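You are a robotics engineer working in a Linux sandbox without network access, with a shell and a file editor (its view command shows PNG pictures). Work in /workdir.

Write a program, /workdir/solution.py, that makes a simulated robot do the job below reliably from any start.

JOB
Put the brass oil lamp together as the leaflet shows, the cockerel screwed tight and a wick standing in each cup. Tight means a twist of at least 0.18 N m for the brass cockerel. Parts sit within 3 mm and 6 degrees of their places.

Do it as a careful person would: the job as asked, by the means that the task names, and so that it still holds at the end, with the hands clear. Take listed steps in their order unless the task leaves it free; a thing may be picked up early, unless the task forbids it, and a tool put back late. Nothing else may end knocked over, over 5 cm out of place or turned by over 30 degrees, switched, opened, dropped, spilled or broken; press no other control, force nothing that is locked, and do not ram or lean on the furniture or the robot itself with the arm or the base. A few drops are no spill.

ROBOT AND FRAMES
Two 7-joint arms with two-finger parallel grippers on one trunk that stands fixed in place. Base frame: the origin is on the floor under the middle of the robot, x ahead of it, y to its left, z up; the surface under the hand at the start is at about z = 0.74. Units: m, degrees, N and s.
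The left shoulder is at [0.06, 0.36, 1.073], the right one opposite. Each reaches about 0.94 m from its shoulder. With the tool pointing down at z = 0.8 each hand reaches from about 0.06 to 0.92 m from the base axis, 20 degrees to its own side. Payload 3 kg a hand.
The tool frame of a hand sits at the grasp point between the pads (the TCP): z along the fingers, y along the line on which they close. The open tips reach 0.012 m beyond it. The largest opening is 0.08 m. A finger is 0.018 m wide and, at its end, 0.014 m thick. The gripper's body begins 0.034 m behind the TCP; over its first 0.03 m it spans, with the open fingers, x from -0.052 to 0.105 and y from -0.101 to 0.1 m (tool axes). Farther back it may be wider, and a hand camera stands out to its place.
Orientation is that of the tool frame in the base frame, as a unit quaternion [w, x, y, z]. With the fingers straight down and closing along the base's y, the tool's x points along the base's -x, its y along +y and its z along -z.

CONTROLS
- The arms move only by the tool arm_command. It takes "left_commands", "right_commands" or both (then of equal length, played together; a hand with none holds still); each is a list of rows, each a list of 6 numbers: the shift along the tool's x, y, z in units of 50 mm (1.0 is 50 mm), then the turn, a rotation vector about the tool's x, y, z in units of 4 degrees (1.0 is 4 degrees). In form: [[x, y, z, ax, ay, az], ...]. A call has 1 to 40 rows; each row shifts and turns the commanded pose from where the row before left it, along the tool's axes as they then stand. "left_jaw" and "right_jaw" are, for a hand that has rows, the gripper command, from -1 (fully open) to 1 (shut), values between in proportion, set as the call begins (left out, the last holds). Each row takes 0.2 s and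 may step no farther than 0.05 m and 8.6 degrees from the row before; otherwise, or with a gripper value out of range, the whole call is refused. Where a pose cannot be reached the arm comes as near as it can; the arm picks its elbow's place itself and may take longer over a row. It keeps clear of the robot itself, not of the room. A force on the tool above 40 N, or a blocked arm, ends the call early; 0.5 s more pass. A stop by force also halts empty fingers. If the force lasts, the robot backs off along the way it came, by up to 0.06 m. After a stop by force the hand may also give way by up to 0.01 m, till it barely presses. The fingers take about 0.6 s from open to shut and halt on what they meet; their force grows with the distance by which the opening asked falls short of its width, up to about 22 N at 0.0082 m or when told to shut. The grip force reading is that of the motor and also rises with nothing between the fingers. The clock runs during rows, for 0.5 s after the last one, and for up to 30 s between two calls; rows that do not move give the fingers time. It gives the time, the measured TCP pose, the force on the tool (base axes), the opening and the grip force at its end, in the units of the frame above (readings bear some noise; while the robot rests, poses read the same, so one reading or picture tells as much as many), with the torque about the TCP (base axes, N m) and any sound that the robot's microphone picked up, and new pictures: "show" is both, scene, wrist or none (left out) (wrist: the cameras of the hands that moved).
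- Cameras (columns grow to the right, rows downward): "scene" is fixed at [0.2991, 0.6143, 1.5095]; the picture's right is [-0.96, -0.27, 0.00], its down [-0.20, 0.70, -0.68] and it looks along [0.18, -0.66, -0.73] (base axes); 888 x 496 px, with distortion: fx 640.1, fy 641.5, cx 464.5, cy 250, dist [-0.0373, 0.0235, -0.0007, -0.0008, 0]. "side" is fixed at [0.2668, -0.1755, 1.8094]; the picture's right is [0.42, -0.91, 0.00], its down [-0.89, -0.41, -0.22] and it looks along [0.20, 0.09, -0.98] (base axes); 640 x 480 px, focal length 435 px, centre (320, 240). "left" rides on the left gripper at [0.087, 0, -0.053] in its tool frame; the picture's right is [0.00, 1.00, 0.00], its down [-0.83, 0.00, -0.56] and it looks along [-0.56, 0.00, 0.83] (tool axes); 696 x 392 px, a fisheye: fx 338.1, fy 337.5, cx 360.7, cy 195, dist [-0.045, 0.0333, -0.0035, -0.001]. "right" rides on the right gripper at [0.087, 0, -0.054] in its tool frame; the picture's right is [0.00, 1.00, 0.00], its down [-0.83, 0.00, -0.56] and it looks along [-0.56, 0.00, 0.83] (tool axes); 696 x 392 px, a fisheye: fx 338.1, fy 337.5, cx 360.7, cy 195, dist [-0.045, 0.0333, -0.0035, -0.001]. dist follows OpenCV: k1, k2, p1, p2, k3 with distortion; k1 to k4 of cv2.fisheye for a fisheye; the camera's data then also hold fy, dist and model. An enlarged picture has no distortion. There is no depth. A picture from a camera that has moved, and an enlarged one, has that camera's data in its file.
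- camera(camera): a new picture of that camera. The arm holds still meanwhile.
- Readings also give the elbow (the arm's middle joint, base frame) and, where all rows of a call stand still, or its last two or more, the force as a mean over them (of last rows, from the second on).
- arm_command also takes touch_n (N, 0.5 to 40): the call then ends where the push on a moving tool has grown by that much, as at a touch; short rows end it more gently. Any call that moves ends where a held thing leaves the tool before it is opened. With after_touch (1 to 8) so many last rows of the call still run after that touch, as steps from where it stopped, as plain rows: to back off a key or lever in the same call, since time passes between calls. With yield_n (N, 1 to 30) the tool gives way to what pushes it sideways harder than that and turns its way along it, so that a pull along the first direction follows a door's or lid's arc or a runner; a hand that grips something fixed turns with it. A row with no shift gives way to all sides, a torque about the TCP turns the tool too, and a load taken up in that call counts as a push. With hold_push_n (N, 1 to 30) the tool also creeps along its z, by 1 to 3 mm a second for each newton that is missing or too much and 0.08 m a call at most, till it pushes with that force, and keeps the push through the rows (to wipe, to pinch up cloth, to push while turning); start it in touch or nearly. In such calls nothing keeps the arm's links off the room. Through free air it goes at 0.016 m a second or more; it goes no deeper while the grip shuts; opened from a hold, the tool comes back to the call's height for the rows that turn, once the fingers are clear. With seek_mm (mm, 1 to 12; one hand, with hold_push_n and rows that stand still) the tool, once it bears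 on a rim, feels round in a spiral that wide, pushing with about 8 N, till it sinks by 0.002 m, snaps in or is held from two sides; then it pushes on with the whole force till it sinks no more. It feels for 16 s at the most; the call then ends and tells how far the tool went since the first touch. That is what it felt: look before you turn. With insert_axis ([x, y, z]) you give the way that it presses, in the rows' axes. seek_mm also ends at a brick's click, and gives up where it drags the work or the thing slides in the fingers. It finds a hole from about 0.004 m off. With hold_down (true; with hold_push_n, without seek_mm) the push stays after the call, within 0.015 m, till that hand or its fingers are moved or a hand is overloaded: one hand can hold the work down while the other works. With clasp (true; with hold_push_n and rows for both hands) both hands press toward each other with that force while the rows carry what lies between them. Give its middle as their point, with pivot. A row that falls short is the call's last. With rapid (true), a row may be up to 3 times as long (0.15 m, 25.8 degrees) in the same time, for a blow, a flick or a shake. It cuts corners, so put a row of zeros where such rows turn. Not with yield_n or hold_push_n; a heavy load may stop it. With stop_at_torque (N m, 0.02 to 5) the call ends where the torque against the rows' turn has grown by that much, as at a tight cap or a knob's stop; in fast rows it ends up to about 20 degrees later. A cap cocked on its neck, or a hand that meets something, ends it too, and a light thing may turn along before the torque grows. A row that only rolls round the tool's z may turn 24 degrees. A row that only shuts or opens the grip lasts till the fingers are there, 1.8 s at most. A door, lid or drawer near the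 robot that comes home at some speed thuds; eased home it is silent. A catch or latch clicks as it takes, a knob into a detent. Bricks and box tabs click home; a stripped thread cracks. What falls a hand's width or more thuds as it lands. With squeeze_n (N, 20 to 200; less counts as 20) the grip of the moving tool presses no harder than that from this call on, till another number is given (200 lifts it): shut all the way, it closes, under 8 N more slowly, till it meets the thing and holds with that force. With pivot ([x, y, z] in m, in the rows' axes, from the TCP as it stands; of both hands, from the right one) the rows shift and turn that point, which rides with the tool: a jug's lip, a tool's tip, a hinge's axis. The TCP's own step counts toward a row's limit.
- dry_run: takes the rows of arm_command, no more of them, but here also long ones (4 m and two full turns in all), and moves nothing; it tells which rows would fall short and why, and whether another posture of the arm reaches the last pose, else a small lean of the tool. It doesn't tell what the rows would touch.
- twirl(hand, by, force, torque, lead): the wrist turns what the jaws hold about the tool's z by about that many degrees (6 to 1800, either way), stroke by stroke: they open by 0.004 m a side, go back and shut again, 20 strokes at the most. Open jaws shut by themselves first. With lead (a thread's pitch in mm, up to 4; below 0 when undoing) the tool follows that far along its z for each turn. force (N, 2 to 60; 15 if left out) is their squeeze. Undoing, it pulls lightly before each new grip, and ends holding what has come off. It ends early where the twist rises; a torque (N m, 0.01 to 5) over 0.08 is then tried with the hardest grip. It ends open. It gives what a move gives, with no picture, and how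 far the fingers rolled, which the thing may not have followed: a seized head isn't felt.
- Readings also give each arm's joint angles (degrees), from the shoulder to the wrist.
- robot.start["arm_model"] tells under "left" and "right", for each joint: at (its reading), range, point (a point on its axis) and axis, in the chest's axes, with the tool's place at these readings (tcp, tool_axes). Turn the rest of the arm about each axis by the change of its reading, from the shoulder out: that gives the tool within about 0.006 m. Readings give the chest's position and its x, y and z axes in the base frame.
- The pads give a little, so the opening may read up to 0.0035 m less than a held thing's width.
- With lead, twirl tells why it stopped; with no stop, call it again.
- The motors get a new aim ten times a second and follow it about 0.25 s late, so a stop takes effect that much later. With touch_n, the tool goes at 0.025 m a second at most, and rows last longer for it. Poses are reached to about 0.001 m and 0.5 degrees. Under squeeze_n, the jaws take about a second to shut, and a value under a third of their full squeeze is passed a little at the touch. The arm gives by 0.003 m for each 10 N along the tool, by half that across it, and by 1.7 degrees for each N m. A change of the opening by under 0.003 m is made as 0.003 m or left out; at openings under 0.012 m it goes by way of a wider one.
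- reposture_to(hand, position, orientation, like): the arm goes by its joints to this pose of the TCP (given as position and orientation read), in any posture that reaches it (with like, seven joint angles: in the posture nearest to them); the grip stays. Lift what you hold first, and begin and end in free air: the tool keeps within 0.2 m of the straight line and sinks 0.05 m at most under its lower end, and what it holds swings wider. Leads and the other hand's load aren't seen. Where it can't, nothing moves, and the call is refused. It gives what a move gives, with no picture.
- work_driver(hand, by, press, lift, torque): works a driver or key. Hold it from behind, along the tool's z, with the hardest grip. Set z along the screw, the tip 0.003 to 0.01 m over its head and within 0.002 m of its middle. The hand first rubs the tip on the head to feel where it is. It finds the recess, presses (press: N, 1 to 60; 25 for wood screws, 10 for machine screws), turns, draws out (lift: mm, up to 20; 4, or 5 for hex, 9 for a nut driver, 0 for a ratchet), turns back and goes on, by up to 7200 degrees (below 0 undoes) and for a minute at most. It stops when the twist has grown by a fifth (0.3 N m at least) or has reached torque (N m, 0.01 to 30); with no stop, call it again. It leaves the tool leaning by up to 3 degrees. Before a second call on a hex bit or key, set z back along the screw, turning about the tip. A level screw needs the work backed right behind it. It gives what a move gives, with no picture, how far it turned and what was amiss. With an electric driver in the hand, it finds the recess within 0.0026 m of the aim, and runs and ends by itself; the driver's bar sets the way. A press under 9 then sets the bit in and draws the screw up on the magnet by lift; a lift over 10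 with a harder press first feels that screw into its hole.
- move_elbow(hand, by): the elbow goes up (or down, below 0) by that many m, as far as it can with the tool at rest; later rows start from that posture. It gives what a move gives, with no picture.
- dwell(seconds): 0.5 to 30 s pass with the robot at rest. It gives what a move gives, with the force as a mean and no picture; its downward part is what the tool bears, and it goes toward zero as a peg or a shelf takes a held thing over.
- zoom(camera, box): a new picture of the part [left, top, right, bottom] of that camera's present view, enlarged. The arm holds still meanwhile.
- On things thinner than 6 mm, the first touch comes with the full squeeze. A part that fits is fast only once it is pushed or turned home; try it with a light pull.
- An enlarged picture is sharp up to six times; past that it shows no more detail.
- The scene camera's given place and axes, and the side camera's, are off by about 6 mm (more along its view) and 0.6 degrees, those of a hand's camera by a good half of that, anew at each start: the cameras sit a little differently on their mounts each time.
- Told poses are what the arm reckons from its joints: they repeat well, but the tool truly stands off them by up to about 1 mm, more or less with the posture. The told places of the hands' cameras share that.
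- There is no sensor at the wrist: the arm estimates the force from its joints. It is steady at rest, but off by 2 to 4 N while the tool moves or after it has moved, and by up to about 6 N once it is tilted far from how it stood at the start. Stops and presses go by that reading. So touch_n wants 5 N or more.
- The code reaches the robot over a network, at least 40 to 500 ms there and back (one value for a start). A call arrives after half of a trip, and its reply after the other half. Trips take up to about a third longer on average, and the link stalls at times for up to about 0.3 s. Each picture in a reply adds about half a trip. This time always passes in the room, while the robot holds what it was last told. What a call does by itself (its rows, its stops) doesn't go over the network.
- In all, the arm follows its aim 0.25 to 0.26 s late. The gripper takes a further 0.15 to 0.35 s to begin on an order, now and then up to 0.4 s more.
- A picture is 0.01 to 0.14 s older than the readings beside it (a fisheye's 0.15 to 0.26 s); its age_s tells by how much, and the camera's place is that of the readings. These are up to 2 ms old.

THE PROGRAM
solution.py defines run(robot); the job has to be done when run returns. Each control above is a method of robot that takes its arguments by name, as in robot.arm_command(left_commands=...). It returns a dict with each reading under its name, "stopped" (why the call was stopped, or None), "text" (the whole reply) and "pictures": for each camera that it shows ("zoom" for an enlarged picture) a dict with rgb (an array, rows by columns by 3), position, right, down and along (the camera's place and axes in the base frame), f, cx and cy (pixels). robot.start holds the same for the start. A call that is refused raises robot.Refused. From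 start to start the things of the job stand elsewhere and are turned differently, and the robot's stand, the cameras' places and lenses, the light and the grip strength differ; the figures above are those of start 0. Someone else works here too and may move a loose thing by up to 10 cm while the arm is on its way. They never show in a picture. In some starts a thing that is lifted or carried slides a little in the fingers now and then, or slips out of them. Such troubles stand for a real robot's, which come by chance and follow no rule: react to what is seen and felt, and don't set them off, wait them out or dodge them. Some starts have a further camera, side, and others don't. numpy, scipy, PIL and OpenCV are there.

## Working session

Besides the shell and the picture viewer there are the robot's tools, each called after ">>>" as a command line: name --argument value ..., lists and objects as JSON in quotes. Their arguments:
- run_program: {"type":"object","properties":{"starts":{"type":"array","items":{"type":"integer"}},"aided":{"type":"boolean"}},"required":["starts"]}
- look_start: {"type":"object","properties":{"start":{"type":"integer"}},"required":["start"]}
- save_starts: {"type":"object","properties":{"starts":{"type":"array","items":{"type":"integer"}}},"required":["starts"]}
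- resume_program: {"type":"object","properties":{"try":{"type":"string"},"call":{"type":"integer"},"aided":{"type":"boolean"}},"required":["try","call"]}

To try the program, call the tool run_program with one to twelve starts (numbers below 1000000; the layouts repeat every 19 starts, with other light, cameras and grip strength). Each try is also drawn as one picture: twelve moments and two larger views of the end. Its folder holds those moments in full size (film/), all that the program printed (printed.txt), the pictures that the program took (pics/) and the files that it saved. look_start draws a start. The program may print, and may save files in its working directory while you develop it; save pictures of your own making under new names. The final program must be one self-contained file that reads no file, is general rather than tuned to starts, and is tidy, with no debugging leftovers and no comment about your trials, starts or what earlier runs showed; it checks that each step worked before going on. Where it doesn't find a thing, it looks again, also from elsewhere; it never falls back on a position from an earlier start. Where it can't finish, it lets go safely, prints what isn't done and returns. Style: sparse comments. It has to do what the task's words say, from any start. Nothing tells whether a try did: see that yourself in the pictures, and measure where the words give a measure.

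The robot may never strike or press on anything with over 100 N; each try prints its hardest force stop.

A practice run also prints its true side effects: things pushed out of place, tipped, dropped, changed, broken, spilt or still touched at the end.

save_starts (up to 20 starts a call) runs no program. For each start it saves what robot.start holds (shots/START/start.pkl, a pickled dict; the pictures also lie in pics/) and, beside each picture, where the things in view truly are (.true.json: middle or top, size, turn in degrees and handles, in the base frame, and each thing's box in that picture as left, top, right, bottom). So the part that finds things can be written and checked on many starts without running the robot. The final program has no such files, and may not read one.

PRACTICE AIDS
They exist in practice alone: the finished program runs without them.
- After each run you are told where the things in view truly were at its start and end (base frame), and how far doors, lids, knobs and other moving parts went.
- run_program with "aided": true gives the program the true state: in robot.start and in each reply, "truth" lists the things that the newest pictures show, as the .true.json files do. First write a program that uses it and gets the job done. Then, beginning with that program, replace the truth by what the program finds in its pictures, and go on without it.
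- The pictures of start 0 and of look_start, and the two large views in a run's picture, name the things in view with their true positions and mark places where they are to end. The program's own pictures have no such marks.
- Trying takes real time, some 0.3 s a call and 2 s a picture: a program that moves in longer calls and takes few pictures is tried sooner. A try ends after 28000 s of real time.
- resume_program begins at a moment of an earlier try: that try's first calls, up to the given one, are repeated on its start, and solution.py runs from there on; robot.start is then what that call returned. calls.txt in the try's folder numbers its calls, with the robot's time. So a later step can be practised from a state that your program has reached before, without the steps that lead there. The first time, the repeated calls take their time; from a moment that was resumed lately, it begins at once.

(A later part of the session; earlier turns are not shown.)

```bash
cd /workdir; ls; wc -l src/*.py
```

```text
dev
pics
runs
shots
solution.py
src
start0
   79 src/a_geom.py
  165 src/b_shapes.py
  150 src/c_vision.py
  227 src/d_survey.py
   87 src/e_hand.py
  153 src/f_arms.py
  244 src/g_plan.py
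  298 src/h_bench.py
  269 src/i_handling.py
  312 src/j_job.py
 1984 total
```

```bash
cd /workdir; cat src/a_geom.py src/b_shapes.py src/e_hand.py
```

```text
"""Puts the brass oil lamp together: stems, crown, cockerel, five cups and five wicks."""
import itertools
from dataclasses import dataclass, field

import cv2
import numpy as np
from scipy import ndimage
from scipy.optimize import linear_sum_assignment
from scipy.spatial.transform import Rotation

TABLE = 0.74
UP = np.array([0.0, 0.0, 1.0])
HANDS = ("left", "right")


# ---------------------------------------------------------------- frames

def frame(at=(0, 0, 0), **turns):
    """A 4x4 pose; turns are in degrees about the named axes, outermost first."""
    pose = np.eye(4)
    for axis, degrees in turns.items():
        pose[:3, :3] = pose[:3, :3] @ cv2.Rodrigues(np.eye(3)["xyz".index(axis)] * np.radians(degrees))[0]
    pose[:3, 3] = at
    return pose


def twist(six):
    pose = frame(six[:3])
    pose[:3, :3] = cv2.Rodrigues(np.array(six[3:], float))[0]
    return pose


def shifted(pose, by):
    moved = pose.copy()
    moved[:3, 3] += by
    return moved


def carry(pose, points):
    return np.asarray(points) @ pose[:3, :3].T + pose[:3, 3]


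inv = np.linalg.inv
norm = np.linalg.norm


def unit(v):
    return v / np.maximum(norm(v, axis=-1, keepdims=True), 1e-12)


def wrap(degrees, period=360):
    return (degrees + period / 2) % period - period / 2


def bearing(v):
    return float(np.degrees(np.arctan2(v[1], v[0])))


def toward(degrees):
    return np.array([np.cos(np.radians(degrees)), np.sin(np.radians(degrees)), 0.0])


def apart(a, b):
    return float(norm(a[:2, 3] - b[:2, 3]))


def mismatch(a, b):
    step = inv(a) @ b
    return norm(step[:3, 3]), np.degrees(Rotation.from_matrix(step[:3, :3]).magnitude())


def alike(a, b, distance, angle):
    return (np.array(mismatch(a, b)) < (distance, angle)).all()


def lean(pose):
    return float(np.degrees(np.arccos(np.clip(pose[2, 2], -1, 1))))


# ---------------------------------------------------------------- shapes

class Piece:
    """A solid made from an anticlockwise polygon (mm); corners sharper than `crease` show as edges."""
    CELL = 0.00025

    def __init__(self, polygon, crease=25):
        self.corners = np.array(polygon, float) / 1000
        self.sides = np.roll(self.corners, -1, 0) - self.corners
        self.normals = unit(self.sides[:, ::-1] * [1, -1])
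        self.sharp = (self.normals * np.roll(self.normals, 1, 0)).sum(1) < np.cos(np.radians(crease))
        self.outline = np.vstack([np.linspace(a, a + d, int(norm(d) / 0.005) + 1, endpoint=False)
                                  for a, d in zip(self.corners, self.sides)])

    def fill(self, corners):
        self.origin = corners.min(0) - 0.001
        cells = np.round((corners - self.origin) / self.CELL).astype(np.int32)
        grid = np.zeros(cells.max(0)[::-1] + 4, np.uint8)
        self.grid = cv2.erode(cv2.fillPoly(grid, [cells], 1), np.ones((5, 5), np.uint8)) > 0

    def covers(self, a, b):
        col = np.clip((a - self.origin[0]) / self.CELL + 0.5, 0, self.grid.shape[1] - 1).astype(int)
        row = np.clip((b - self.origin[1]) / self.CELL + 0.5, 0, self.grid.shape[0] - 1).astype(int)
        return self.grid[row, col]

    def hides(self, points, eye):
        way = unit(eye - points)
        along = ((self.middle - points) * way).sum(1)
        chord = self.radius ** 2 - ((self.middle - points) ** 2).sum(1) + along ** 2
        half = np.sqrt(np.maximum(chord, 0))
        near = (chord > 0) & (along + half > 0)
        steps = np.linspace(np.maximum(along - half, 0)[near], (along + half)[near], 16 + int(self.radius / 0.0009)).T
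        hidden = np.zeros(len(points), bool)
        hidden[near] = self.holds(points[near, None] + steps[..., None] * way[near, None]).any(1)
        return hidden


def dotted(a, b, spacing=0.0012):
    count = int(np.clip(norm(b - a) / spacing, 1, 40))
    return a + (np.arange(count)[:, None] + 0.5) / count * (b - a), np.tile(unit(b - a), (count, 1))


class Round(Piece):
    """The polygon, as (radius, height), turned about z."""

    def __init__(self, polygon, crease=25):
        super().__init__(polygon, crease)
        r, z = self.corners.T
        self.fill(np.c_[np.where(r > 0, r, -0.002), z])
        self.middle = UP * (z.min() + z.max()) / 2
        self.radius = np.hypot(r, z - self.middle[2]).max()
        turn = np.linspace(0, 2 * np.pi, 20, endpoint=False)
        rims = [np.c_[a * np.cos(turn), a * np.sin(turn), b + 0 * turn] for a, b in self.corners]
        self.facets = [np.vstack([rims[i - 1], rims[i]]) for i in range(len(r)) if r[i - 1] + r[i] > 0]
        self.skin = np.array([a * toward(t) + b * UP for a, b in self.outline
                              for t in np.linspace(0, 360, int(a / 0.001) + 1, endpoint=False)])

    def holds(self, p):
        return self.covers(np.hypot(p[..., 0], p[..., 1]), p[..., 2])

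    def edges(self, eye):
        out, azimuth = np.hypot(*eye[:2]) + 1e-9, np.arctan2(eye[1], eye[0])
        for i, (r, z) in enumerate(self.corners):
            if r > 0:
                turn = np.linspace(0, 2 * np.pi, int(np.clip(r / 0.0002, 16, 110)), endpoint=False)
                sight = np.c_[out * np.cos(turn - azimuth) - r, eye[2] - z + 0 * turn]
                before, after = sight @ self.normals[i - 1] > 0, sight @ self.normals[i] > 0
                turn = turn[(before != after) | (self.sharp[i] & after)]
                cos, sin = np.cos(turn), np.sin(turn)
                yield np.c_[r * cos, r * sin, z + 0 * turn], np.c_[-sin, cos, 0 * turn]
            (nr, nz), (dr, dz) = self.normals[i], self.sides[i]
            if r + dr > 0 and abs(nr * r - nz * (eye[2] - z)) < abs(nr) * out:
                spread = np.arccos((nr * r - nz * (eye[2] - z)) / (nr * out))
                for way in (toward(np.degrees(azimuth + spread)), toward(np.degrees(azimuth - spread))):
                    yield dotted(r * way + z * UP, (r + dr) * way + (z + dz) * UP)


class Slab(Piece):
    """The polygon, as (x, z), drawn out along y."""

    def __init__(self, polygon, thickness, crease=25):
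        super().__init__(polygon, crease)
        self.fill(self.corners)
        self.half = np.array([0, thickness / 2000, 0])
        self.flat = np.insert(self.corners, 1, 0, axis=1)
        self.middle = (self.flat.min(0) + self.flat.max(0)) / 2
        self.radius = norm(self.flat + self.half - self.middle, axis=1).max()
        self.facets = [self.flat + self.half, self.flat - self.half]
        self.facets += [np.array([a + self.half, b + self.half, b - self.half, a - self.half])
                        for a, b in zip(self.flat, np.roll(self.flat, 1, 0))]
        self.skin = np.vstack([np.insert(self.outline, 1, y, axis=1) for y in (self.half[1], -self.half[1])])

    def holds(self, p):
        return (np.abs(p[..., 1]) < self.half[1] - 0.0004) & self.covers(p[..., 0], p[..., 2])

    def edges(self, eye):
        facing = ((eye[[0, 2]] - self.corners) * self.normals).sum(1) > 0
        for i, (a, b) in enumerate(zip(self.flat, np.roll(self.flat, -1, 0))):
            for side in (self.half, -self.half):
                if facing[i] or (eye - side) @ side > 0:
                    yield dotted(a + side, b + side)
            if facing[i] != facing[i - 1] or (facing[i] and self.sharp[i]):
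                yield dotted(a + self.half, a - self.half)


def placed(shape, pose):
    """A shape is a list of (piece, pose)."""
    return [(piece, pose @ own) for piece, own in shape]


def skin_of(shape):
    return np.vstack([np.empty((0, 3))] + [carry(pose, piece.skin) for piece, pose in shape])


def visible_edges(shape, eye, screens=()):
    """Points and directions of the shape's edges that neither it nor the screens hide from the eye."""
    points, ways = [], []
    for piece, pose in shape:
        for p, w in piece.edges(carry(inv(pose), eye)):
            points.append(carry(pose, p))
            ways.append(w @ pose[:3, :3].T)
    points, ways = np.vstack(points), np.vstack(ways)
    for piece, pose in [*shape, *screens]:
        back = inv(pose)
        shown = ~piece.hides(carry(back, points), carry(back, eye))
        points, ways = points[shown], ways[shown]
    return points, ways


RING_RADIUS = 0.066
RINGS = [frame(z=72 * i) @ frame((RING_RADIUS, 0, 0)) for i in range(5)]
RING = Round([(10.4, 0), (15.5, 0), (15.5, 6), (12, 6), (10.4, 4.4)])
SPOKE = Slab([(13, 1), (51, 1), (51, 5), (13, 5)], 7)
COCKEREL_PLATE = [
    (3.5, 20), (2.5, 27.5), (10, 30.7), (14.7, 37.5), (15.3, 45), (15.6, 53), (17, 54), (16.3, 57), (21.5, 59),
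    (16.5, 61.8), (17.3, 64.6), (15, 64.3), (13.5, 67.8), (11.8, 65.2), (9, 66.6), (8.8, 61.5), (6, 50.5),
    (2, 46.3), (-4.5, 47.5), (-8, 53.5), (-12.5, 60.4), (-18.6, 61.3), (-22.6, 57.8), (-19, 57), (-23.2, 50.8),
    (-18.3, 50.5), (-22.3, 43.3), (-17.3, 44.5), (-18.7, 36.5), (-13, 38.5), (-8.5, 31), (-2.3, 27.5), (-3.3, 20)]


def whole(*pieces):
    return [(piece, frame()) for piece in pieces]


# The ribbed stem's ends differ only by this countersink in its underside.
SINK = whole(Round([(5.7, 0), (5.9, 0), (5.8, 0.1)]))
SHAPES = {
    "foot": whole(Round([(0, 0), (66, 0), (66, 5), (60, 8), (59, 13), (46, 22), (26.5, 29.5), (15, 38),
                         (18.5, 42.5), (16, 50), (0, 50)], 40),
                  Round([(0, 50), (4, 50), (4, 171), (0, 171)]),
                  Round([(0, 171), (4, 171), (4, 181), (3, 182.3), (0, 182.3)])),
    "bulbous stem": whole(Round([(4.4, 0), (15, 0), (15, 4), (11, 7.5), (16, 11), (20, 16), (22, 22), (21.5, 28),
                                 (18, 35), (13.5, 42), (10.3, 47), (10, 50), (14, 52), (14, 56), (4.4, 56)])),
    "crown": whole(Round([(4.4, 0), (14, 0), (14, 22), (4.4, 22)]))
    + [(RING, ring) for ring in RINGS] + [(SPOKE, frame(z=72 * i)) for i in range(5)],
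    "ribbed stem": whole(Round([(4.4, 0), (13.5, 0), (13.5, 4), (10.5, 8.5), (13.2, 12.5), (10.5, 16.5), (13.2, 20.5),
                                (10.5, 24.5), (13.2, 28.5), (10.5, 32.5), (13.5, 38), (13.5, 42), (4.4, 42)], 40)),
    "cockerel": whole(Round([(0, 0), (15, 0), (15, 13.3), (12, 17.5), (4, 21), (0, 21)]), Slab(COCKEREL_PLATE, 8)),
    "cup": whole(Round([(0, 0), (9.7, 0), (9.7, 7), (16, 7), (21.5, 11.5), (22, 15), (22, 22), (20.5, 22), (19.5, 14.5),
                        (12, 11), (0, 11)], 50)),
    "wick": whole(Round([(0, 0), (6, 0), (9, 3), (9, 10.5), (7, 13.5), (3.4, 17), (3, 28), (1, 34),
                         (0, 34)], 100)),
}


# ---------------------------------------------------------------- the hand and arm

FLIP = frame(y=180)
SIDE = {"left": 1, "right": -1}
SHOULDER = {hand: np.array([0.06, 0.36 * side, 1.073]) for hand, side in SIDE.items()}
UPPER_ARM, FOREARM, WRIST_OFFSET, HAND_LENGTH = 0.327, 0.393, 0.088, 0.207
STRETCH = (0.20, 0.712)
ROLL_MIDDLE, ROLL_HALF = -45, 164

# Ranges of x, y and z in the tool's axes (mm); a finger's y counts from its pad.
FINGER_BLOCKS = [((-9, 9), (0, 14.5), (-6, 12)), ((-10, 10), (4, 20), (-15, -6)), ((-11, 11), (10, 27), (-34, -15))]
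HAND_BLOCKS = [
    ((-21, 21), (-102, 102), (-46, -33)), ((-31, 31), (-102, 102), (-115, -46)), ((-53, -30), (-17, 17), (-82, -43)),
    ((26, 92), (-14, 14), (-99, -68)), ((83, 99), (-14, 14), (-85, -48)), ((73, 106), (-14, 14), (-80, -55)),
    ((95, 113), (-14, 14), (-76, -62)), ((-72, 46), (-70, 70), (-160, -115)), ((-48, 48), (-48, 48), (-260, -160))]


def tool_at(point, yaw, tilt=0.0):
    """Fingers down; the camera is on the side away from `yaw`, and a positive tilt raises it."""
    return frame(point, z=yaw, y=tilt) @ FLIP


def yaw_of(tool):
    return bearing(tool[:, 1]) - 90


def drawn_back(tool, distance):
    return shifted(tool, -distance * tool[:3, 2])


def fingers(gap):
    """The fingers as a shape that hides things from the hand's camera."""
    one = [(Slab([(x[0], z[0]), (x[1], z[0]), (x[1], z[1]), (x[0], z[1])], y[1] - y[0]),
            frame((0, gap / 2 + sum(y) / 2000, 0))) for x, y, z in FINGER_BLOCKS]
    return one + placed(one, frame(z=180))


def off_hand(points, tool, gap, plenty):
    """How far the hand is from the nearest of the points, as a share of `plenty`."""
    blocks = np.array(HAND_BLOCKS + FINGER_BLOCKS) / 1000
    blocks[len(HAND_BLOCKS):, 1] += gap / 2
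    x, y, z = carry(inv(tool), points).T
    local = np.array([x, np.abs(y), z])[:, (z < 0.012 + plenty) & (np.abs(y) < 0.102 + plenty) & (np.abs(x) < 0.14)]
    over = np.maximum(np.maximum(blocks[..., :1] - local, local - blocks[..., 1:]), 0)
    return np.sqrt((over ** 2).sum(1).min(initial=plenty ** 2)) / plenty


def lowest(tool):
    """The height of the hand's lowest corner while its fingers close level."""
    corners = [corner for block in HAND_BLOCKS + FINGER_BLOCKS for corner in itertools.product(*block)]
    return carry(tool, np.array(corners) / 1000)[:, 2].min()


def off_line(points, start, end):
    points, way = np.atleast_2d(points) - start, end - start
    return norm(points - np.clip(points @ way / (way @ way + 1e-12), 0, 1)[:, None] * way, axis=1)


class Posture:
    """About how the arm stands with its tool at a pose and its elbow up."""

    def __init__(self, hand, tool):
        self.axis = tool[:3, 2]
        self.flange = tool[:3, 3] - HAND_LENGTH * self.axis
        self.elbow = SHOULDER[hand] + 0.1 * UP
        for _ in range(2):
            inward = self.elbow - self.flange
            self.inward = unit(inward - (inward @ self.axis) * self.axis)
            self.wrist = self.flange + WRIST_OFFSET * self.inward
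            self.stretch = norm(self.wrist - SHOULDER[hand])
            line = (self.wrist - SHOULDER[hand]) / self.stretch
            along = min((self.stretch ** 2 + UPPER_ARM ** 2 - FOREARM ** 2) / (2 * self.stretch), UPPER_ARM)
            rise = 0.7 * np.sqrt(max(UPPER_ARM ** 2 - along ** 2, 0))
            self.elbow = SHOULDER[hand] + along * line + rise * unit(UP - line[2] * line)
        roll = SIDE[hand] * bearing(self.inward @ tool[:3, :2])
        roll = ROLL_MIDDLE + wrap(roll - ROLL_MIDDLE)
        self.roll_spare = ROLL_HALF - abs(roll - ROLL_MIDDLE)
        self.outward = bearing(line)
        about = self.outward + SIDE[hand] * roll
        self.yaw = about + wrap(yaw_of(tool) - about)

    def clearance(self, points):
        across = 0.06 * np.cross(self.axis, self.inward)
        links = (self.flange, self.wrist), (self.wrist - across, self.wrist + across), (self.wrist, self.elbow)
        return min(off_line(points, *link).min(initial=1.0) for link in links) - 0.07
```

```bash
cd /workdir; cat src/g_plan.py
```

```text
# ---------------------------------------------------------------- planning

STACK = {"foot": 0.0, "bulbous stem": 0.050, "crown": 0.106, "ribbed stem": 0.128, "cockerel": 0.170}
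PLACES = [(kind, frame(height * UP)) for kind, height in STACK.items()] + [
    (kind, shifted(ring, height * UP)) for kind, height in (("cup", 0.105), ("wick", 0.116)) for ring in RINGS]
FOOT, CROWN, COCKEREL = (list(STACK).index(kind) for kind in ("foot", "crown", "cockerel"))
ROD_TIP = TABLE + HEIGHT["foot"]
ROD_GRIP_FLOOR = ROD_TIP - 0.031

# Where along its axis a part is taken, and how wide it is there.
HOLD = {"foot": (0.157, 0.008), "bulbous stem": (0.0545, 0.0265), "crown": (0.020, 0.0265),
        "ribbed stem": (0.033, 0.0265), "cockerel": (0.050, 0.008), "cup": (0.019, 0.0428), "wick": (0.032, 0.005)}
FALLEN_HOLD = {"bulbous stem": (0.024, 0.043), "ribbed stem": (0.029, 0.0265), "cockerel": (0.012, 0.0295),
               "cup": (0.0185, 0.0428), "wick": (0.023, 0.005)}
EDGE_HOLD = (0.044, 0.008)
FALLEN_TILTS = [(48, 0), (-35, 180), (-28, 180), (56, 0), (38, 0), (0, 0), (0, 180), (24, 0), (24, 180), (44, 180)]
LEAST_EASE, FAIR_EASE = 0.1, 0.45
RIGHTS_ITSELF = 28
OVER_ARMS = 0.008
ALL_ROUND = range(0, 360, 15)


def grips_on(kind, tilts):
    """Poses of the tool in the frame of a part that stands."""
    yaws = (0, 24, 48) if kind == "crown" else (0,)
    return [tool_at(HOLD[kind][0] * UP, yaw, tilt) for tilt in tilts for yaw in yaws]


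# Cups and wicks go in with the hand leaning off the cockerel.
FITTING_GRIPS = {kind: grips_on(kind, [0]) for kind in STACK} | {
    "foot": grips_on("foot", (0, 15, -15)), "cup": grips_on("cup", (-18, -24, -29)),
    "wick": grips_on("wick", (-24, -18, -30))}


def hold_on(part):
    if part.kind == "cockerel" and abs(part.rest[2, 0]) > 0.85:
        return EDGE_HOLD
    return (FALLEN_HOLD if part.fallen else HOLD).get(part.kind, HOLD[part.kind])


def opening_for(part):
    return hold_on(part)[1] + (0.022 if part.fallen or part.kind in ("foot", "cockerel") else 0.016)


def off_table(part, tools, opening):
    """Those of the tool's poses about a loose part that leave it free, raised as the table requires, as grips."""
    skin = skin_of(placed(SHAPES[part.kind], part.rest))
    tools = [shifted(tool, max(0.0012 - lowest(tool), 0) * UP) for tool in tools]
    return [inv(part.rest) @ tool for tool in tools if off_hand(skin, tool, opening, 0.002) >= 1]


def any_grips(part):
    """All proper grips on a loose part. On a fallen one, those that lean farthest toward its top come first."""
    if not part.fallen and part.kind == "crown":
        return [shifted(tool, max(OVER_ARMS - lowest(tool), 0) * UP) for tool in grips_on("crown", (0, -14, -24, 30))]
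    if not part.fallen:
        return grips_on(part.kind, [0, -18, 18, -28, 32, 44] + [54, 62] * (part.kind == "wick"))
    if part.kind not in FALLEN_HOLD:
        return []
    point = carry(part.rest, hold_on(part)[0] * UP)
    tools = [drawn_back(tool_at(point, yaw, tilt), 0.004) for tilt, yaw in FALLEN_TILTS]
    return off_table(part, tools, opening_for(part))


def rough_grips(part, opening):
    """Grips from all sides that may turn the part, but are good for drawing it along."""
    height = 0.006 if part.fallen else HOLD[part.kind][0]
    tools = [tool_at(height * UP, yaw, tilt) for tilt in (0, 25, -25, 44) for yaw in ALL_ROUND]
    return off_table(part, tools, opening)


def most_upright(kind, grip):
    """How a part in this grip rests when it is set as near upright as the table leaves room for the hand."""
    tips = sorted(np.radians(np.arange(-180, 180, 3)), key=abs)
    rests = (settled(kind, twist([0, 0, 0, *grip[:3, 1] * tip])) for tip in tips)
    return next(rest for rest in rests if lowest(rest @ grip) > 0.0025)


def bearer(place):
    return place - len(RINGS) if PLACES[place][0] == "wick" else CROWN


class Lamp:
    def __init__(self, pose):
        self.pose, self.fitted, self.off_centre = pose, {FOOT}, set()
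        self.beak, self.thread_left, self.tight = 0.0, 0.0, False

    def part(self, place):
        kind, own = PLACES[place]
        if place == COCKEREL:
            own = own @ frame(max(self.thread_left, 0) * UP, z=self.beak)
        return Part(kind, self.pose @ own)

    def shape(self, but=None):
        return [piece for place in self.fitted - {but} for piece in self.part(place).shape]

    def finished(self, but=()):
        """All that will stand there, with the cockerel facing every way."""
        parts = [self.part(place) for place in range(len(PLACES)) if place not in but]
        parts += [Part("cockerel", self.part(COCKEREL).pose @ frame(z=yaw)) for yaw in range(24, 360, 24)]
        return [piece for part in parts for piece in part.shape]

    def open_places(self):
        """The places of the leaflet's next step."""
        waiting = [place for place in range(len(PLACES)) if place not in self.fitted]
        return [place for place in waiting if PLACES[place][0] == PLACES[waiting[0]][0]]


class Station:
    """Where a part is taken up or let go, the yaws that the tool may have against it there, and what stands near."""

    def __init__(self, part, room, things, yaws=None, sweep=0, place=None):
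        self.part, self.sweep, self.place, self.opening = part, sweep, place, opening_for(part)
        self.yaws = yaws or range(0, 360, 360 if part.lying else SYMMETRY.get(part.kind, 15))
        at, things = part.pose[:3, 3], skin_of(things)
        self.skin, self.fixed = (points[(norm(points - at, axis=1) < 0.33) & (points[:, 2] > at[2] - 0.03)]
                                 for points in (thinned(things, 0.003), room.points))
        tall = np.vstack([things, room.points])
        self.tall = thinned(tall[(norm(tall - at, axis=1) < 0.5) & (tall[:, 2] > at[2] + 0.04)], 0.02)
        self.stances = {}

    def tool(self, grip, yaw):
        return self.part.pose @ frame(z=yaw) @ self.part.rest @ grip

    def eases(self, hand, tool):
        hover, _ = approach(tool)
        for pose in (tool, drawn_back(hover, -0.045), hover, (hover + overhead(hand, hover)) / 2):
            posture = Posture(hand, pose)
            yield posture.roll_spare / 45
            yield min((STRETCH[1] - posture.stretch) / 0.03, (posture.stretch - STRETCH[0]) / 0.06)
            yield off_hand(self.skin, pose, self.opening, 0.015)
            yield off_hand(self.fixed, pose, self.opening, 0.025)
            yield posture.clearance(self.tall) / 0.03


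def thinned(points, cell):
    return points[np.unique(np.floor(points / cell) @ (1e8, 1e4, 1), return_index=True)[1]]


def station_on(lamp, place, room):
    part = lamp.part(place)
    if part.kind not in STACK:
        things = lamp.finished(but=range(len(STACK) + place % len(RINGS), len(PLACES), len(RINGS)))
        return Station(part, room, things, range(135, 226, 15), place=place)
    part.pose[2, 3] = max(part.pose[2, 3], ROD_GRIP_FLOOR - HOLD[part.kind][0])
    if part.kind == "cockerel":
        return Station(part, room, [], ALL_ROUND, 180, place)
    return Station(part, room, [], place=place)


def approach(tool):
    """The poses from which the hand looks at a station, and from which it goes straight down to it."""
    above = shifted(tool, 0.015 * UP)
    return drawn_back(above, 0.085), above


@dataclass
class Way:
    ease: float
    hand: str
    source: Station
    take: np.ndarray
    goal: Station
    leave: np.ndarray


class Planner:
    def __init__(self):
        self.room, self.barred = None, []

    def ease(self, hand, station, tool, floor=0.0):
        """The least reach and clearance on the way to the tool's pose; 1 is plenty, `floor` or less counts as 0."""
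        if any(hand == other and alike(tool, pose, 0.012, 5) for other, pose in self.barred):
            return 0.0
        least = 1.0
        for value in station.eases(hand, tool):
            least = min(least, value)
            if least <= floor:
                return 0.0
        return least

    def stance(self, hand, station, grip):
        """The easiest pose of the tool at the station, with its ease."""
        key = hand, grip.tobytes()
        if key not in station.stances:
            best = 0.0, None
            if norm((station.part.pose[:3, 3] - SHOULDER[hand])[:2]) < 0.93:
                for yaw in sorted(station.yaws, key=lambda y: -Posture(hand, station.tool(grip, y)).roll_spare):
                    floor = max(best[0], LEAST_EASE)
                    ease = 1.0
                    for back in range(0, station.sweep + 1, 45):
                        ease = ease and min(ease, self.ease(hand, station, station.tool(grip, yaw - back), floor))
                    if ease > best[0]:
                        best = ease, station.tool(grip, yaw)
                    if ease >= 1:
                        break
            station.stances[key] = best
        return station.stances[key]

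    def access(self, station, grips):
        """For each hand, the ease of its best grip."""
        return [max((self.stance(hand, station, grip)[0] for grip in grips), default=0) for hand in HANDS]

    def way(self, source, goal, grips):
        ways = []
        for hand, (rank, grip) in itertools.product(HANDS, enumerate(grips)):
            first, take = self.stance(hand, source, grip)
            second, leave = self.stance(hand, goal, grip) if first else (0, None)
            if second:
                ease = (min(first, second) + 0.2 * max(first, second)) * 0.95 ** rank
                ways.append(Way(ease, hand, source, take, goal, leave))
        return max(ways, key=lambda way: way.ease, default=None)

    def best_way(self, sources, goals):
        """The easiest of the ways that together serve the most goals."""
        ways = [[self.way(source, goal, FITTING_GRIPS[goal.part.kind]) for goal in goals] for source in sources]
        worth = np.array([[1 + way.ease if way else 0 for way in row] for row in ways])
        row, col = max(zip(*linear_sum_assignment(worth, maximize=True)), key=lambda pair: worth[pair])
        return ways[row][col]

    def lamp_at(self, point, wanted):
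        """The lamp at the point with its crown turned for the best access; None if none has the wanted ease."""
        best = wanted, None
        for heading in range(0, 72, 12):
            lamp, eases = Lamp(frame(point, z=heading)), []
            for place in sorted(range(COCKEREL, len(PLACES)), key=lambda p: -lamp.part(p).pose[0, 3]):
                eases.append(self.access(station_on(lamp, place, self.room), FITTING_GRIPS[PLACES[place][0]]))
                if max(eases[-1]) < wanted:
                    break
            else:
                worth = min(map(max, eases)) + 0.2 * np.mean([sum(both) for both in eases])
                best = max(best, (worth, lamp), key=lambda pair: pair[0])
        return best[1]

    def spots(self, radius, step):
        """Points of the table with that much room about them."""
        grid = [np.array([x, y, TABLE]) for x in np.arange(0.3, 0.8, step) for y in np.arange(-0.42, 0.43, step)]
        return [spot for spot in grid if self.room.table_share(spot, radius) > 0.97]

    def clearance(self, start, end):
        """How far a stretch of line on the table keeps from what else stands there."""
        return off_line(self.room.points[:, :2], start[:2], end[:2]).min(initial=1.0)
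```

```bash
cd /workdir; cat src/i_handling.py
```

```text
# ---------------------------------------------------------------- taking and setting down

PITCH, THREAD = 0.00125, 0.0076
STOP_TORQUE, FIRM_TORQUE, TIGHT_TORQUE, PRIED = 0.32, 0.5, 0.27, 0.0015


def seated(tool, held, point):
    """The tool moved so that what it holds stands upright at the point."""
    if lean(tool @ held) > 3:
        tool = twist([0, 0, 0, *unit(np.cross((tool @ held)[:3, 2], UP)) * np.radians(lean(tool @ held))]) @ tool
    return shifted(tool, point - (tool @ held)[:3, 3])


class Handler:
    def __init__(self, arms, bench):
        self.arms, self.bench, self.planner = arms, bench, bench.planner
        self.slack = []  # torque readings while the cockerel still turns freely

    def grasp(self, hand, part, tool):
        arms, top = self.arms, corners_of(part.shape)[:, 2].max()
        above = shifted(tool, np.clip(top + 0.003 - lowest(tool), 0.015, 0.04) * UP)
        arms.go(hand, above)
        if not self.bench.still_there(hand, part):
            raise Setback(f"the {part.kind} has moved")
        if not arms.reach(hand, above, tool):
            raise Setback(f"something is in the way of the {part.kind}")
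        arms.jaws(hand, 0)
        if abs(arms.gap(hand) - hold_on(part)[1]) > 0.003:
            raise Setback(f"the fingers did not close on the {part.kind}")

    def release(self, hand):
        arms = self.arms
        arms.jaws(hand, arms.gap(hand) + 0.018)
        arms.loads.pop(hand, None)
        arms.go(hand, *approach(arms.tool(hand))[::-1])

    def take(self, way):
        """Lifts the part; False if it stands so far from the plan that it needs a new one."""
        arms, hand, part = self.arms, way.hand, way.source.part
        arms.travel(hand, approach(way.take)[0], opening_for(part))
        seen = self.bench.sight_loose(hand, part)
        turn = wrap(bearing((inv(part.pose) @ seen.pose)[:, 0]), 360 if part.lying else SYMMETRY.get(part.kind, 360))
        tool = frame(seen.pose[:3, 3], z=turn) @ shifted(way.take, -part.pose[:3, 3])
        as_planned = alike(seen.rest, part.rest, 0.002, 4) and abs(turn) < 25
        part.pose, part.rest = seen.pose, seen.rest
        ease, planned_ease = (self.planner.ease(hand, way.source, pose) for pose in (tool, way.take))
        if not as_planned or ease < 0.5 * planned_ease:
            return False
        self.grasp(hand, part, tool)
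        arms.loads[hand] = Part(part.kind, inv(arms.tool(hand)) @ part.pose @ part.rest)
        self.bench.loose.remove(part)
        arms.go(hand, *approach(tool)[::-1])
        self.check_grip(hand)
        return True

    def check_grip(self, hand):
        if self.arms.gap(hand) < 0.002:
            raise Setback(f"the {self.arms.loads[hand].kind} has slipped out")

    def sight_load(self, hand):
        """Sees how far the load has slid down between the pads, or else swung or twisted; False if it cannot tell."""
        self.check_grip(hand)
        arms, load = self.arms, self.arms.loads[hand]
        view = arms.zoom(hand, placed(load.shape, arms.tool(hand)), 0.01)
        tool, shape = arms.tool(hand), SHAPES[load.kind]
        screens = placed(fingers(arms.gap(hand)), tool)
        slid, score = locate(view, shape, lambda x: shifted(tool @ frame((0, x[1], 0)) @ load.pose, x[0] * UP),
                             (0.005, 0.001), [np.arange(-0.014, 0.003, 0.001), span(0.001, 0.001)], screens)
        fits = [locate(view, shape, lambda x: tool @ frame((x[0], x[3], x[1]), y=x[2]) @ inv(tool) @ slid,
                       (0.005, 0.005, 8, 0.001), [span(0.007, 0.001)] * 2 + [span(18, 3)], screens)]
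        if max(score, fits[0][1]) < 0.55:
            fits.append(locate(view, shape, lambda x: tool @ frame(x[:2:-1], z=x[0], y=x[1], x=x[2]) @ load.pose,
                               [8] * 3 + [0.005] * 3, [span(15, 3)] * 3 + [np.arange(0, 0.012, 0.003)], screens, 1.5))
        other, other_score = max(fits, key=lambda fit: fit[1])
        if max(score, other_score) < SEEN:
            return False
        # A small shift along the line of sight is within the camera's error.
        moved = other_score > score + 0.15 and (score < 0.3 or not alike(slid, other, 0.0035, 3.5))
        load.pose = inv(tool) @ (other if moved else slid)
        return True

    def lower(self, hand, tool, clear, within, seek=False):
        """Straight down to the pose from that high over it; with `seek` it feels for the hole at a touch."""
        arms, above, kind = self.arms, shifted(tool, clear * UP), self.arms.loads[hand].kind
        arms.go(hand, above)
        arrived = arms.reach(hand, above, tool, within=within)
        if not arrived and seek:
            arms.play({hand: [STILL]}, hold_push_n=8, seek_mm=4, insert_axis=(-UP @ arms.tool(hand)[:3, :3]).tolist())
            left = arms.tool(hand)[2, 3] - tool[2, 3]
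            arrived = left < within or arms.reach(hand, shifted(arms.tool(hand), -left * UP), within=within)
        self.check_grip(hand)
        if not arrived:
            arms.go(hand, shifted(arms.tool(hand), (above - arms.tool(hand))[2, 3] * UP))
            raise Setback(f"the {kind} does not go down")

    def stand(self, hand, leave):
        """Lowers the load on the table and lets go."""
        arms, load = self.arms, self.arms.loads[hand]
        arms.travel(hand, approach(leave)[0])
        planned, known = lean(leave @ load.pose), self.sight_load(hand)
        if lean(leave @ load.pose) > max(planned + 6, 12):
            raise Setback(f"the {load.kind} has swung in the fingers")
        bottom = min(corners_of(placed(load.shape, leave))[:, 2].min(), lowest(leave) - 0.001)
        self.lower(hand, shifted(leave, (TABLE + 0.0005 - bottom) * UP), 0.02, 0.005 if known else 0.018)
        pose = arms.tool(hand) @ load.pose
        self.release(hand)
        upright = Part(load.kind, frame((*pose[:2, 3], TABLE), z=bearing(pose[:, 0])))
        self.bench.loose.append(upright if lean(pose) < RIGHTS_ITSELF else lying_at(load.kind, pose))

    def fit(self, hand, goal, leave):
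        """Puts the load in its place on the lamp."""
        arms, bench, load = self.arms, self.bench, self.arms.loads[hand]
        arms.travel(hand, approach(leave)[0])
        if not self.sight_load(hand):
            raise Setback(f"the {load.kind} has shifted in the fingers")
        point = bench.seat(hand, goal) + 0.0005 * UP
        if goal.place == COCKEREL:
            point[2] = TABLE + STACK["cockerel"] + THREAD
        tool = seated(leave, load.pose, point)
        if load.kind in STACK:
            tool[2, 3] = max(tool[2, 3], ROD_GRIP_FLOOR)
        if self.planner.ease(hand, goal, tool) < 0.3 * self.planner.ease(hand, goal, leave):
            raise Setback(f"the {load.kind} hangs too far askew")
        if load.kind in STACK:
            self.lower(hand, tool, ROD_TIP + 0.004 - (tool @ load.pose)[2, 3], 0.002, seek=True)
        else:
            self.lower(hand, tool, 0.015, 0.007 if load.kind == "cup" else 0.003)
        bench.lamp.fitted.add(goal.place)
        if goal.place == COCKEREL:
            bench.lamp.tight, bench.lamp.thread_left = False, THREAD
            del arms.loads[hand]
            self.screw(hand, Posture(hand, leave).yaw, 1)
        self.release(hand)
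        bench.confirm(hand, goal.place)

    def centre_wick(self, hand, place, leave):
        """Lifts a wick that stands off the middle of its cup, and sets it right."""
        arms, bench = self.arms, self.bench
        planned = bench.lamp.part(place).pose
        arms.travel(hand, approach(leave)[0], opening_for(bench.lamp.part(place)))
        bench.judge(place, None)
        wick = bench.examine(hand, place)
        if wick is None:
            raise Setback("the wick is not as it was seen")
        take, leave = (shifted(leave, (part.pose - planned)[:3, 3]) for part in (wick, bench.lamp.part(place)))
        self.grasp(hand, wick, take)
        arms.go(hand, shifted(take, 0.003 * UP))
        arms.reach(hand, shifted(leave, 0.003 * UP), shifted(leave, 0.0005 * UP))
        self.release(hand)
        bench.confirm(hand, place)

    def screw_on(self, hand, place, leave):
        """Takes the cockerel on the rod anew, after a fresh look, for some more turns."""
        arms, bench, first_yaw = self.arms, self.bench, Posture(hand, leave).yaw
        arms.travel(hand, approach(leave)[0], 0.07)
        if not (bench.judge(place, bench.examine(hand, place)) and bench.fit_lamp(hand, 0.005, AS_IT_IS)):
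            raise Setback("the cockerel is not as it was seen")
        yaw = first_yaw + 4 - (first_yaw + 4 - bearing(bench.lamp.part(place).pose[:, 0])) % 180
        arms.go(hand, *approach(self.on_cockerel(yaw)))
        if not arms.reach(hand, self.on_cockerel(yaw)):
            raise Setback("something is in the way of the cockerel")
        arms.jaws(hand, 0)
        self.screw(hand, first_yaw, 6)
        self.release(hand)
        bench.confirm(hand, place)
        if bench.lamp.tight:
            bench.sight_lamp()

    def on_cockerel(self, yaw):
        return tool_at(self.bench.lamp.part(COCKEREL).pose[:3, 3] + HOLD["cockerel"][0] * UP, yaw)

    def screw(self, hand, first_yaw, strokes):
        """Up to that many half turns about the rod, with a new grip for each."""
        arms, lamp = self.arms, self.bench.lamp
        for stroke in range(strokes):
            if stroke:
                regrip = self.on_cockerel(yaw_of(arms.tool(hand)) + 180)
                arms.jaws(hand, 0.07)
                arms.play({hand: [[0, 0, 0, 0, 0, -5]] * 9})
                arms.go(hand, regrip)
                arms.jaws(hand, 0)
            if abs(arms.gap(hand) - HOLD["cockerel"][1]) > 0.004:
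                raise Setback("the fingers lost the cockerel")
            options = {"hold_push_n": 5} if stroke == 0 or lamp.thread_left > THREAD - PITCH else {}
            for _ in range(6):
                left = Posture(hand, arms.tool(hand)).yaw - first_yaw + 180
                if left < 8:
                    break
                pace = 8 if lamp.thread_left > PITCH * 0.75 else 4
                if self.turn(hand, left, pace, stop_at_torque=STOP_TORQUE, **options):
                    self.slack.append(arms.torque(hand))
                elif self.tighten(hand):
                    # The reading drifts; its drop as the jaws open is the twist that they passed on.
                    twisting = arms.torque(hand)
                    arms.jaws(hand, 0.03)
                    lamp.tight, lamp.thread_left = twisting - arms.torque(hand) > TIGHT_TORQUE, 0.0
                    return
        if lamp.thread_left < -1.5 * THREAD:
            lamp.thread_left = THREAD
            raise Setback("the cockerel does not come tight")

    def turn(self, hand, degrees, pace, **options):
        arms, lamp = self.arms, self.bench.lamp
        start, axis = arms.tool(hand), lamp.pose[:3, 3]
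        poses = [frame(axis - turn / 360 * PITCH * UP, z=-turn) @ shifted(start, -axis)
                 for turn in np.linspace(0, degrees, int(np.ceil(degrees / pace)) + 1)]
        through = arms.play({hand: rows_through(poses)}, **options)
        lamp.thread_left -= (Posture(hand, start).yaw - Posture(hand, arms.tool(hand)).yaw) / 360 * PITCH
        return through

    def tighten(self, hand):
        """Turns on in small steps; True once the twist is well over the slack one, or pries the jaws apart."""
        arms, slack = self.arms, np.median(self.slack or [0.15])
        for _ in range(10):
            if not self.turn(hand, 2.5, 1.25):
                raise Setback(arms.now["stopped"])
            if arms.torque(hand) - slack > FIRM_TORQUE or arms.gap(hand) > HOLD["cockerel"][1] + PRIED:
                return True
        return False

    def move_foot(self, hand, take, spot):
        """Carries the foot by its rod, just clear of the table."""
        arms, bench = self.arms, self.bench
        planned = bench.lamp.pose[:3, 3].copy()
        arms.travel(hand, approach(take)[0], opening_for(bench.lamp.part(FOOT)))
        if not bench.fit_lamp(hand, 0.008, AS_IT_IS):
            raise Setback("the foot has moved")
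        take, leave = shifted(take, bench.lamp.pose[:3, 3] - planned), shifted(take, spot - planned)
        self.grasp(hand, bench.lamp.part(FOOT), take)
        arms.go(hand, shifted(take, 0.012 * UP))
        arrived = arms.reach(hand, shifted(leave, 0.008 * UP), within=0.005, touch=15)
        arms.reach(hand, shifted(arms.tool(hand), (take - arms.tool(hand))[2, 3] * UP))
        bench.lamp.pose[:2, 3] += (arms.tool(hand) - take)[:2, 3]
        self.release(hand)
        if not (arrived and bench.fit_lamp(hand, 0.008, AS_IT_IS)):
            raise Setback("the foot did not get to its place")

    def draw_out(self, hand, source, take, shift):
        """Pinches a loose part anyhow and draws it along, just clear of the table."""
        arms, part = self.arms, source.part
        arms.travel(hand, approach(take)[0], source.opening)
        take = shifted(take, (self.bench.sight_loose(hand, part).pose - part.pose)[:3, 3])
        arms.go(hand, approach(take)[1])
        if not arms.reach(hand, take):
            raise Setback(f"something is in the way of the {part.kind}")
        arms.jaws(hand, 0)
        arms.reach(hand, shifted(take, 0.003 * UP), shifted(take, shift + 0.002 * UP))
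        part.pose[:2, 3] += (arms.tool(hand) - take)[:2, 3]
        arms.jaws(hand, source.opening)
        arms.go(hand, *approach(arms.tool(hand))[::-1])

    def withdraw(self):
        """Opens hands that carry nothing, brings both up and points their fingers down."""
        arms = self.arms
        for hand in HANDS:
            if hand in arms.loads:
                arms.play({hand: [STILL] * 4}, 0)
            if arms.gap(hand) < 0.002:
                arms.loads.pop(hand, None)
            if hand not in arms.loads and arms.gap(hand) < 0.065:
                arms.jaws(hand, arms.gap(hand) + 0.014)
            if arms.tool(hand)[2, 3] < LOOKOUT - 0.005:
                hover, above = approach(arms.tool(hand))
                arms.play({hand: arms.rows(hand, [above, hover, overhead(hand, hover)])})
            high = arms.tool(hand)
            if high[2, 3] > LOOKOUT - 0.02 and lean(high @ FLIP) > 26:
                arms.play({hand: arms.rows(hand, [tool_at(high[:3, 3], yaw_of(high))])})
```

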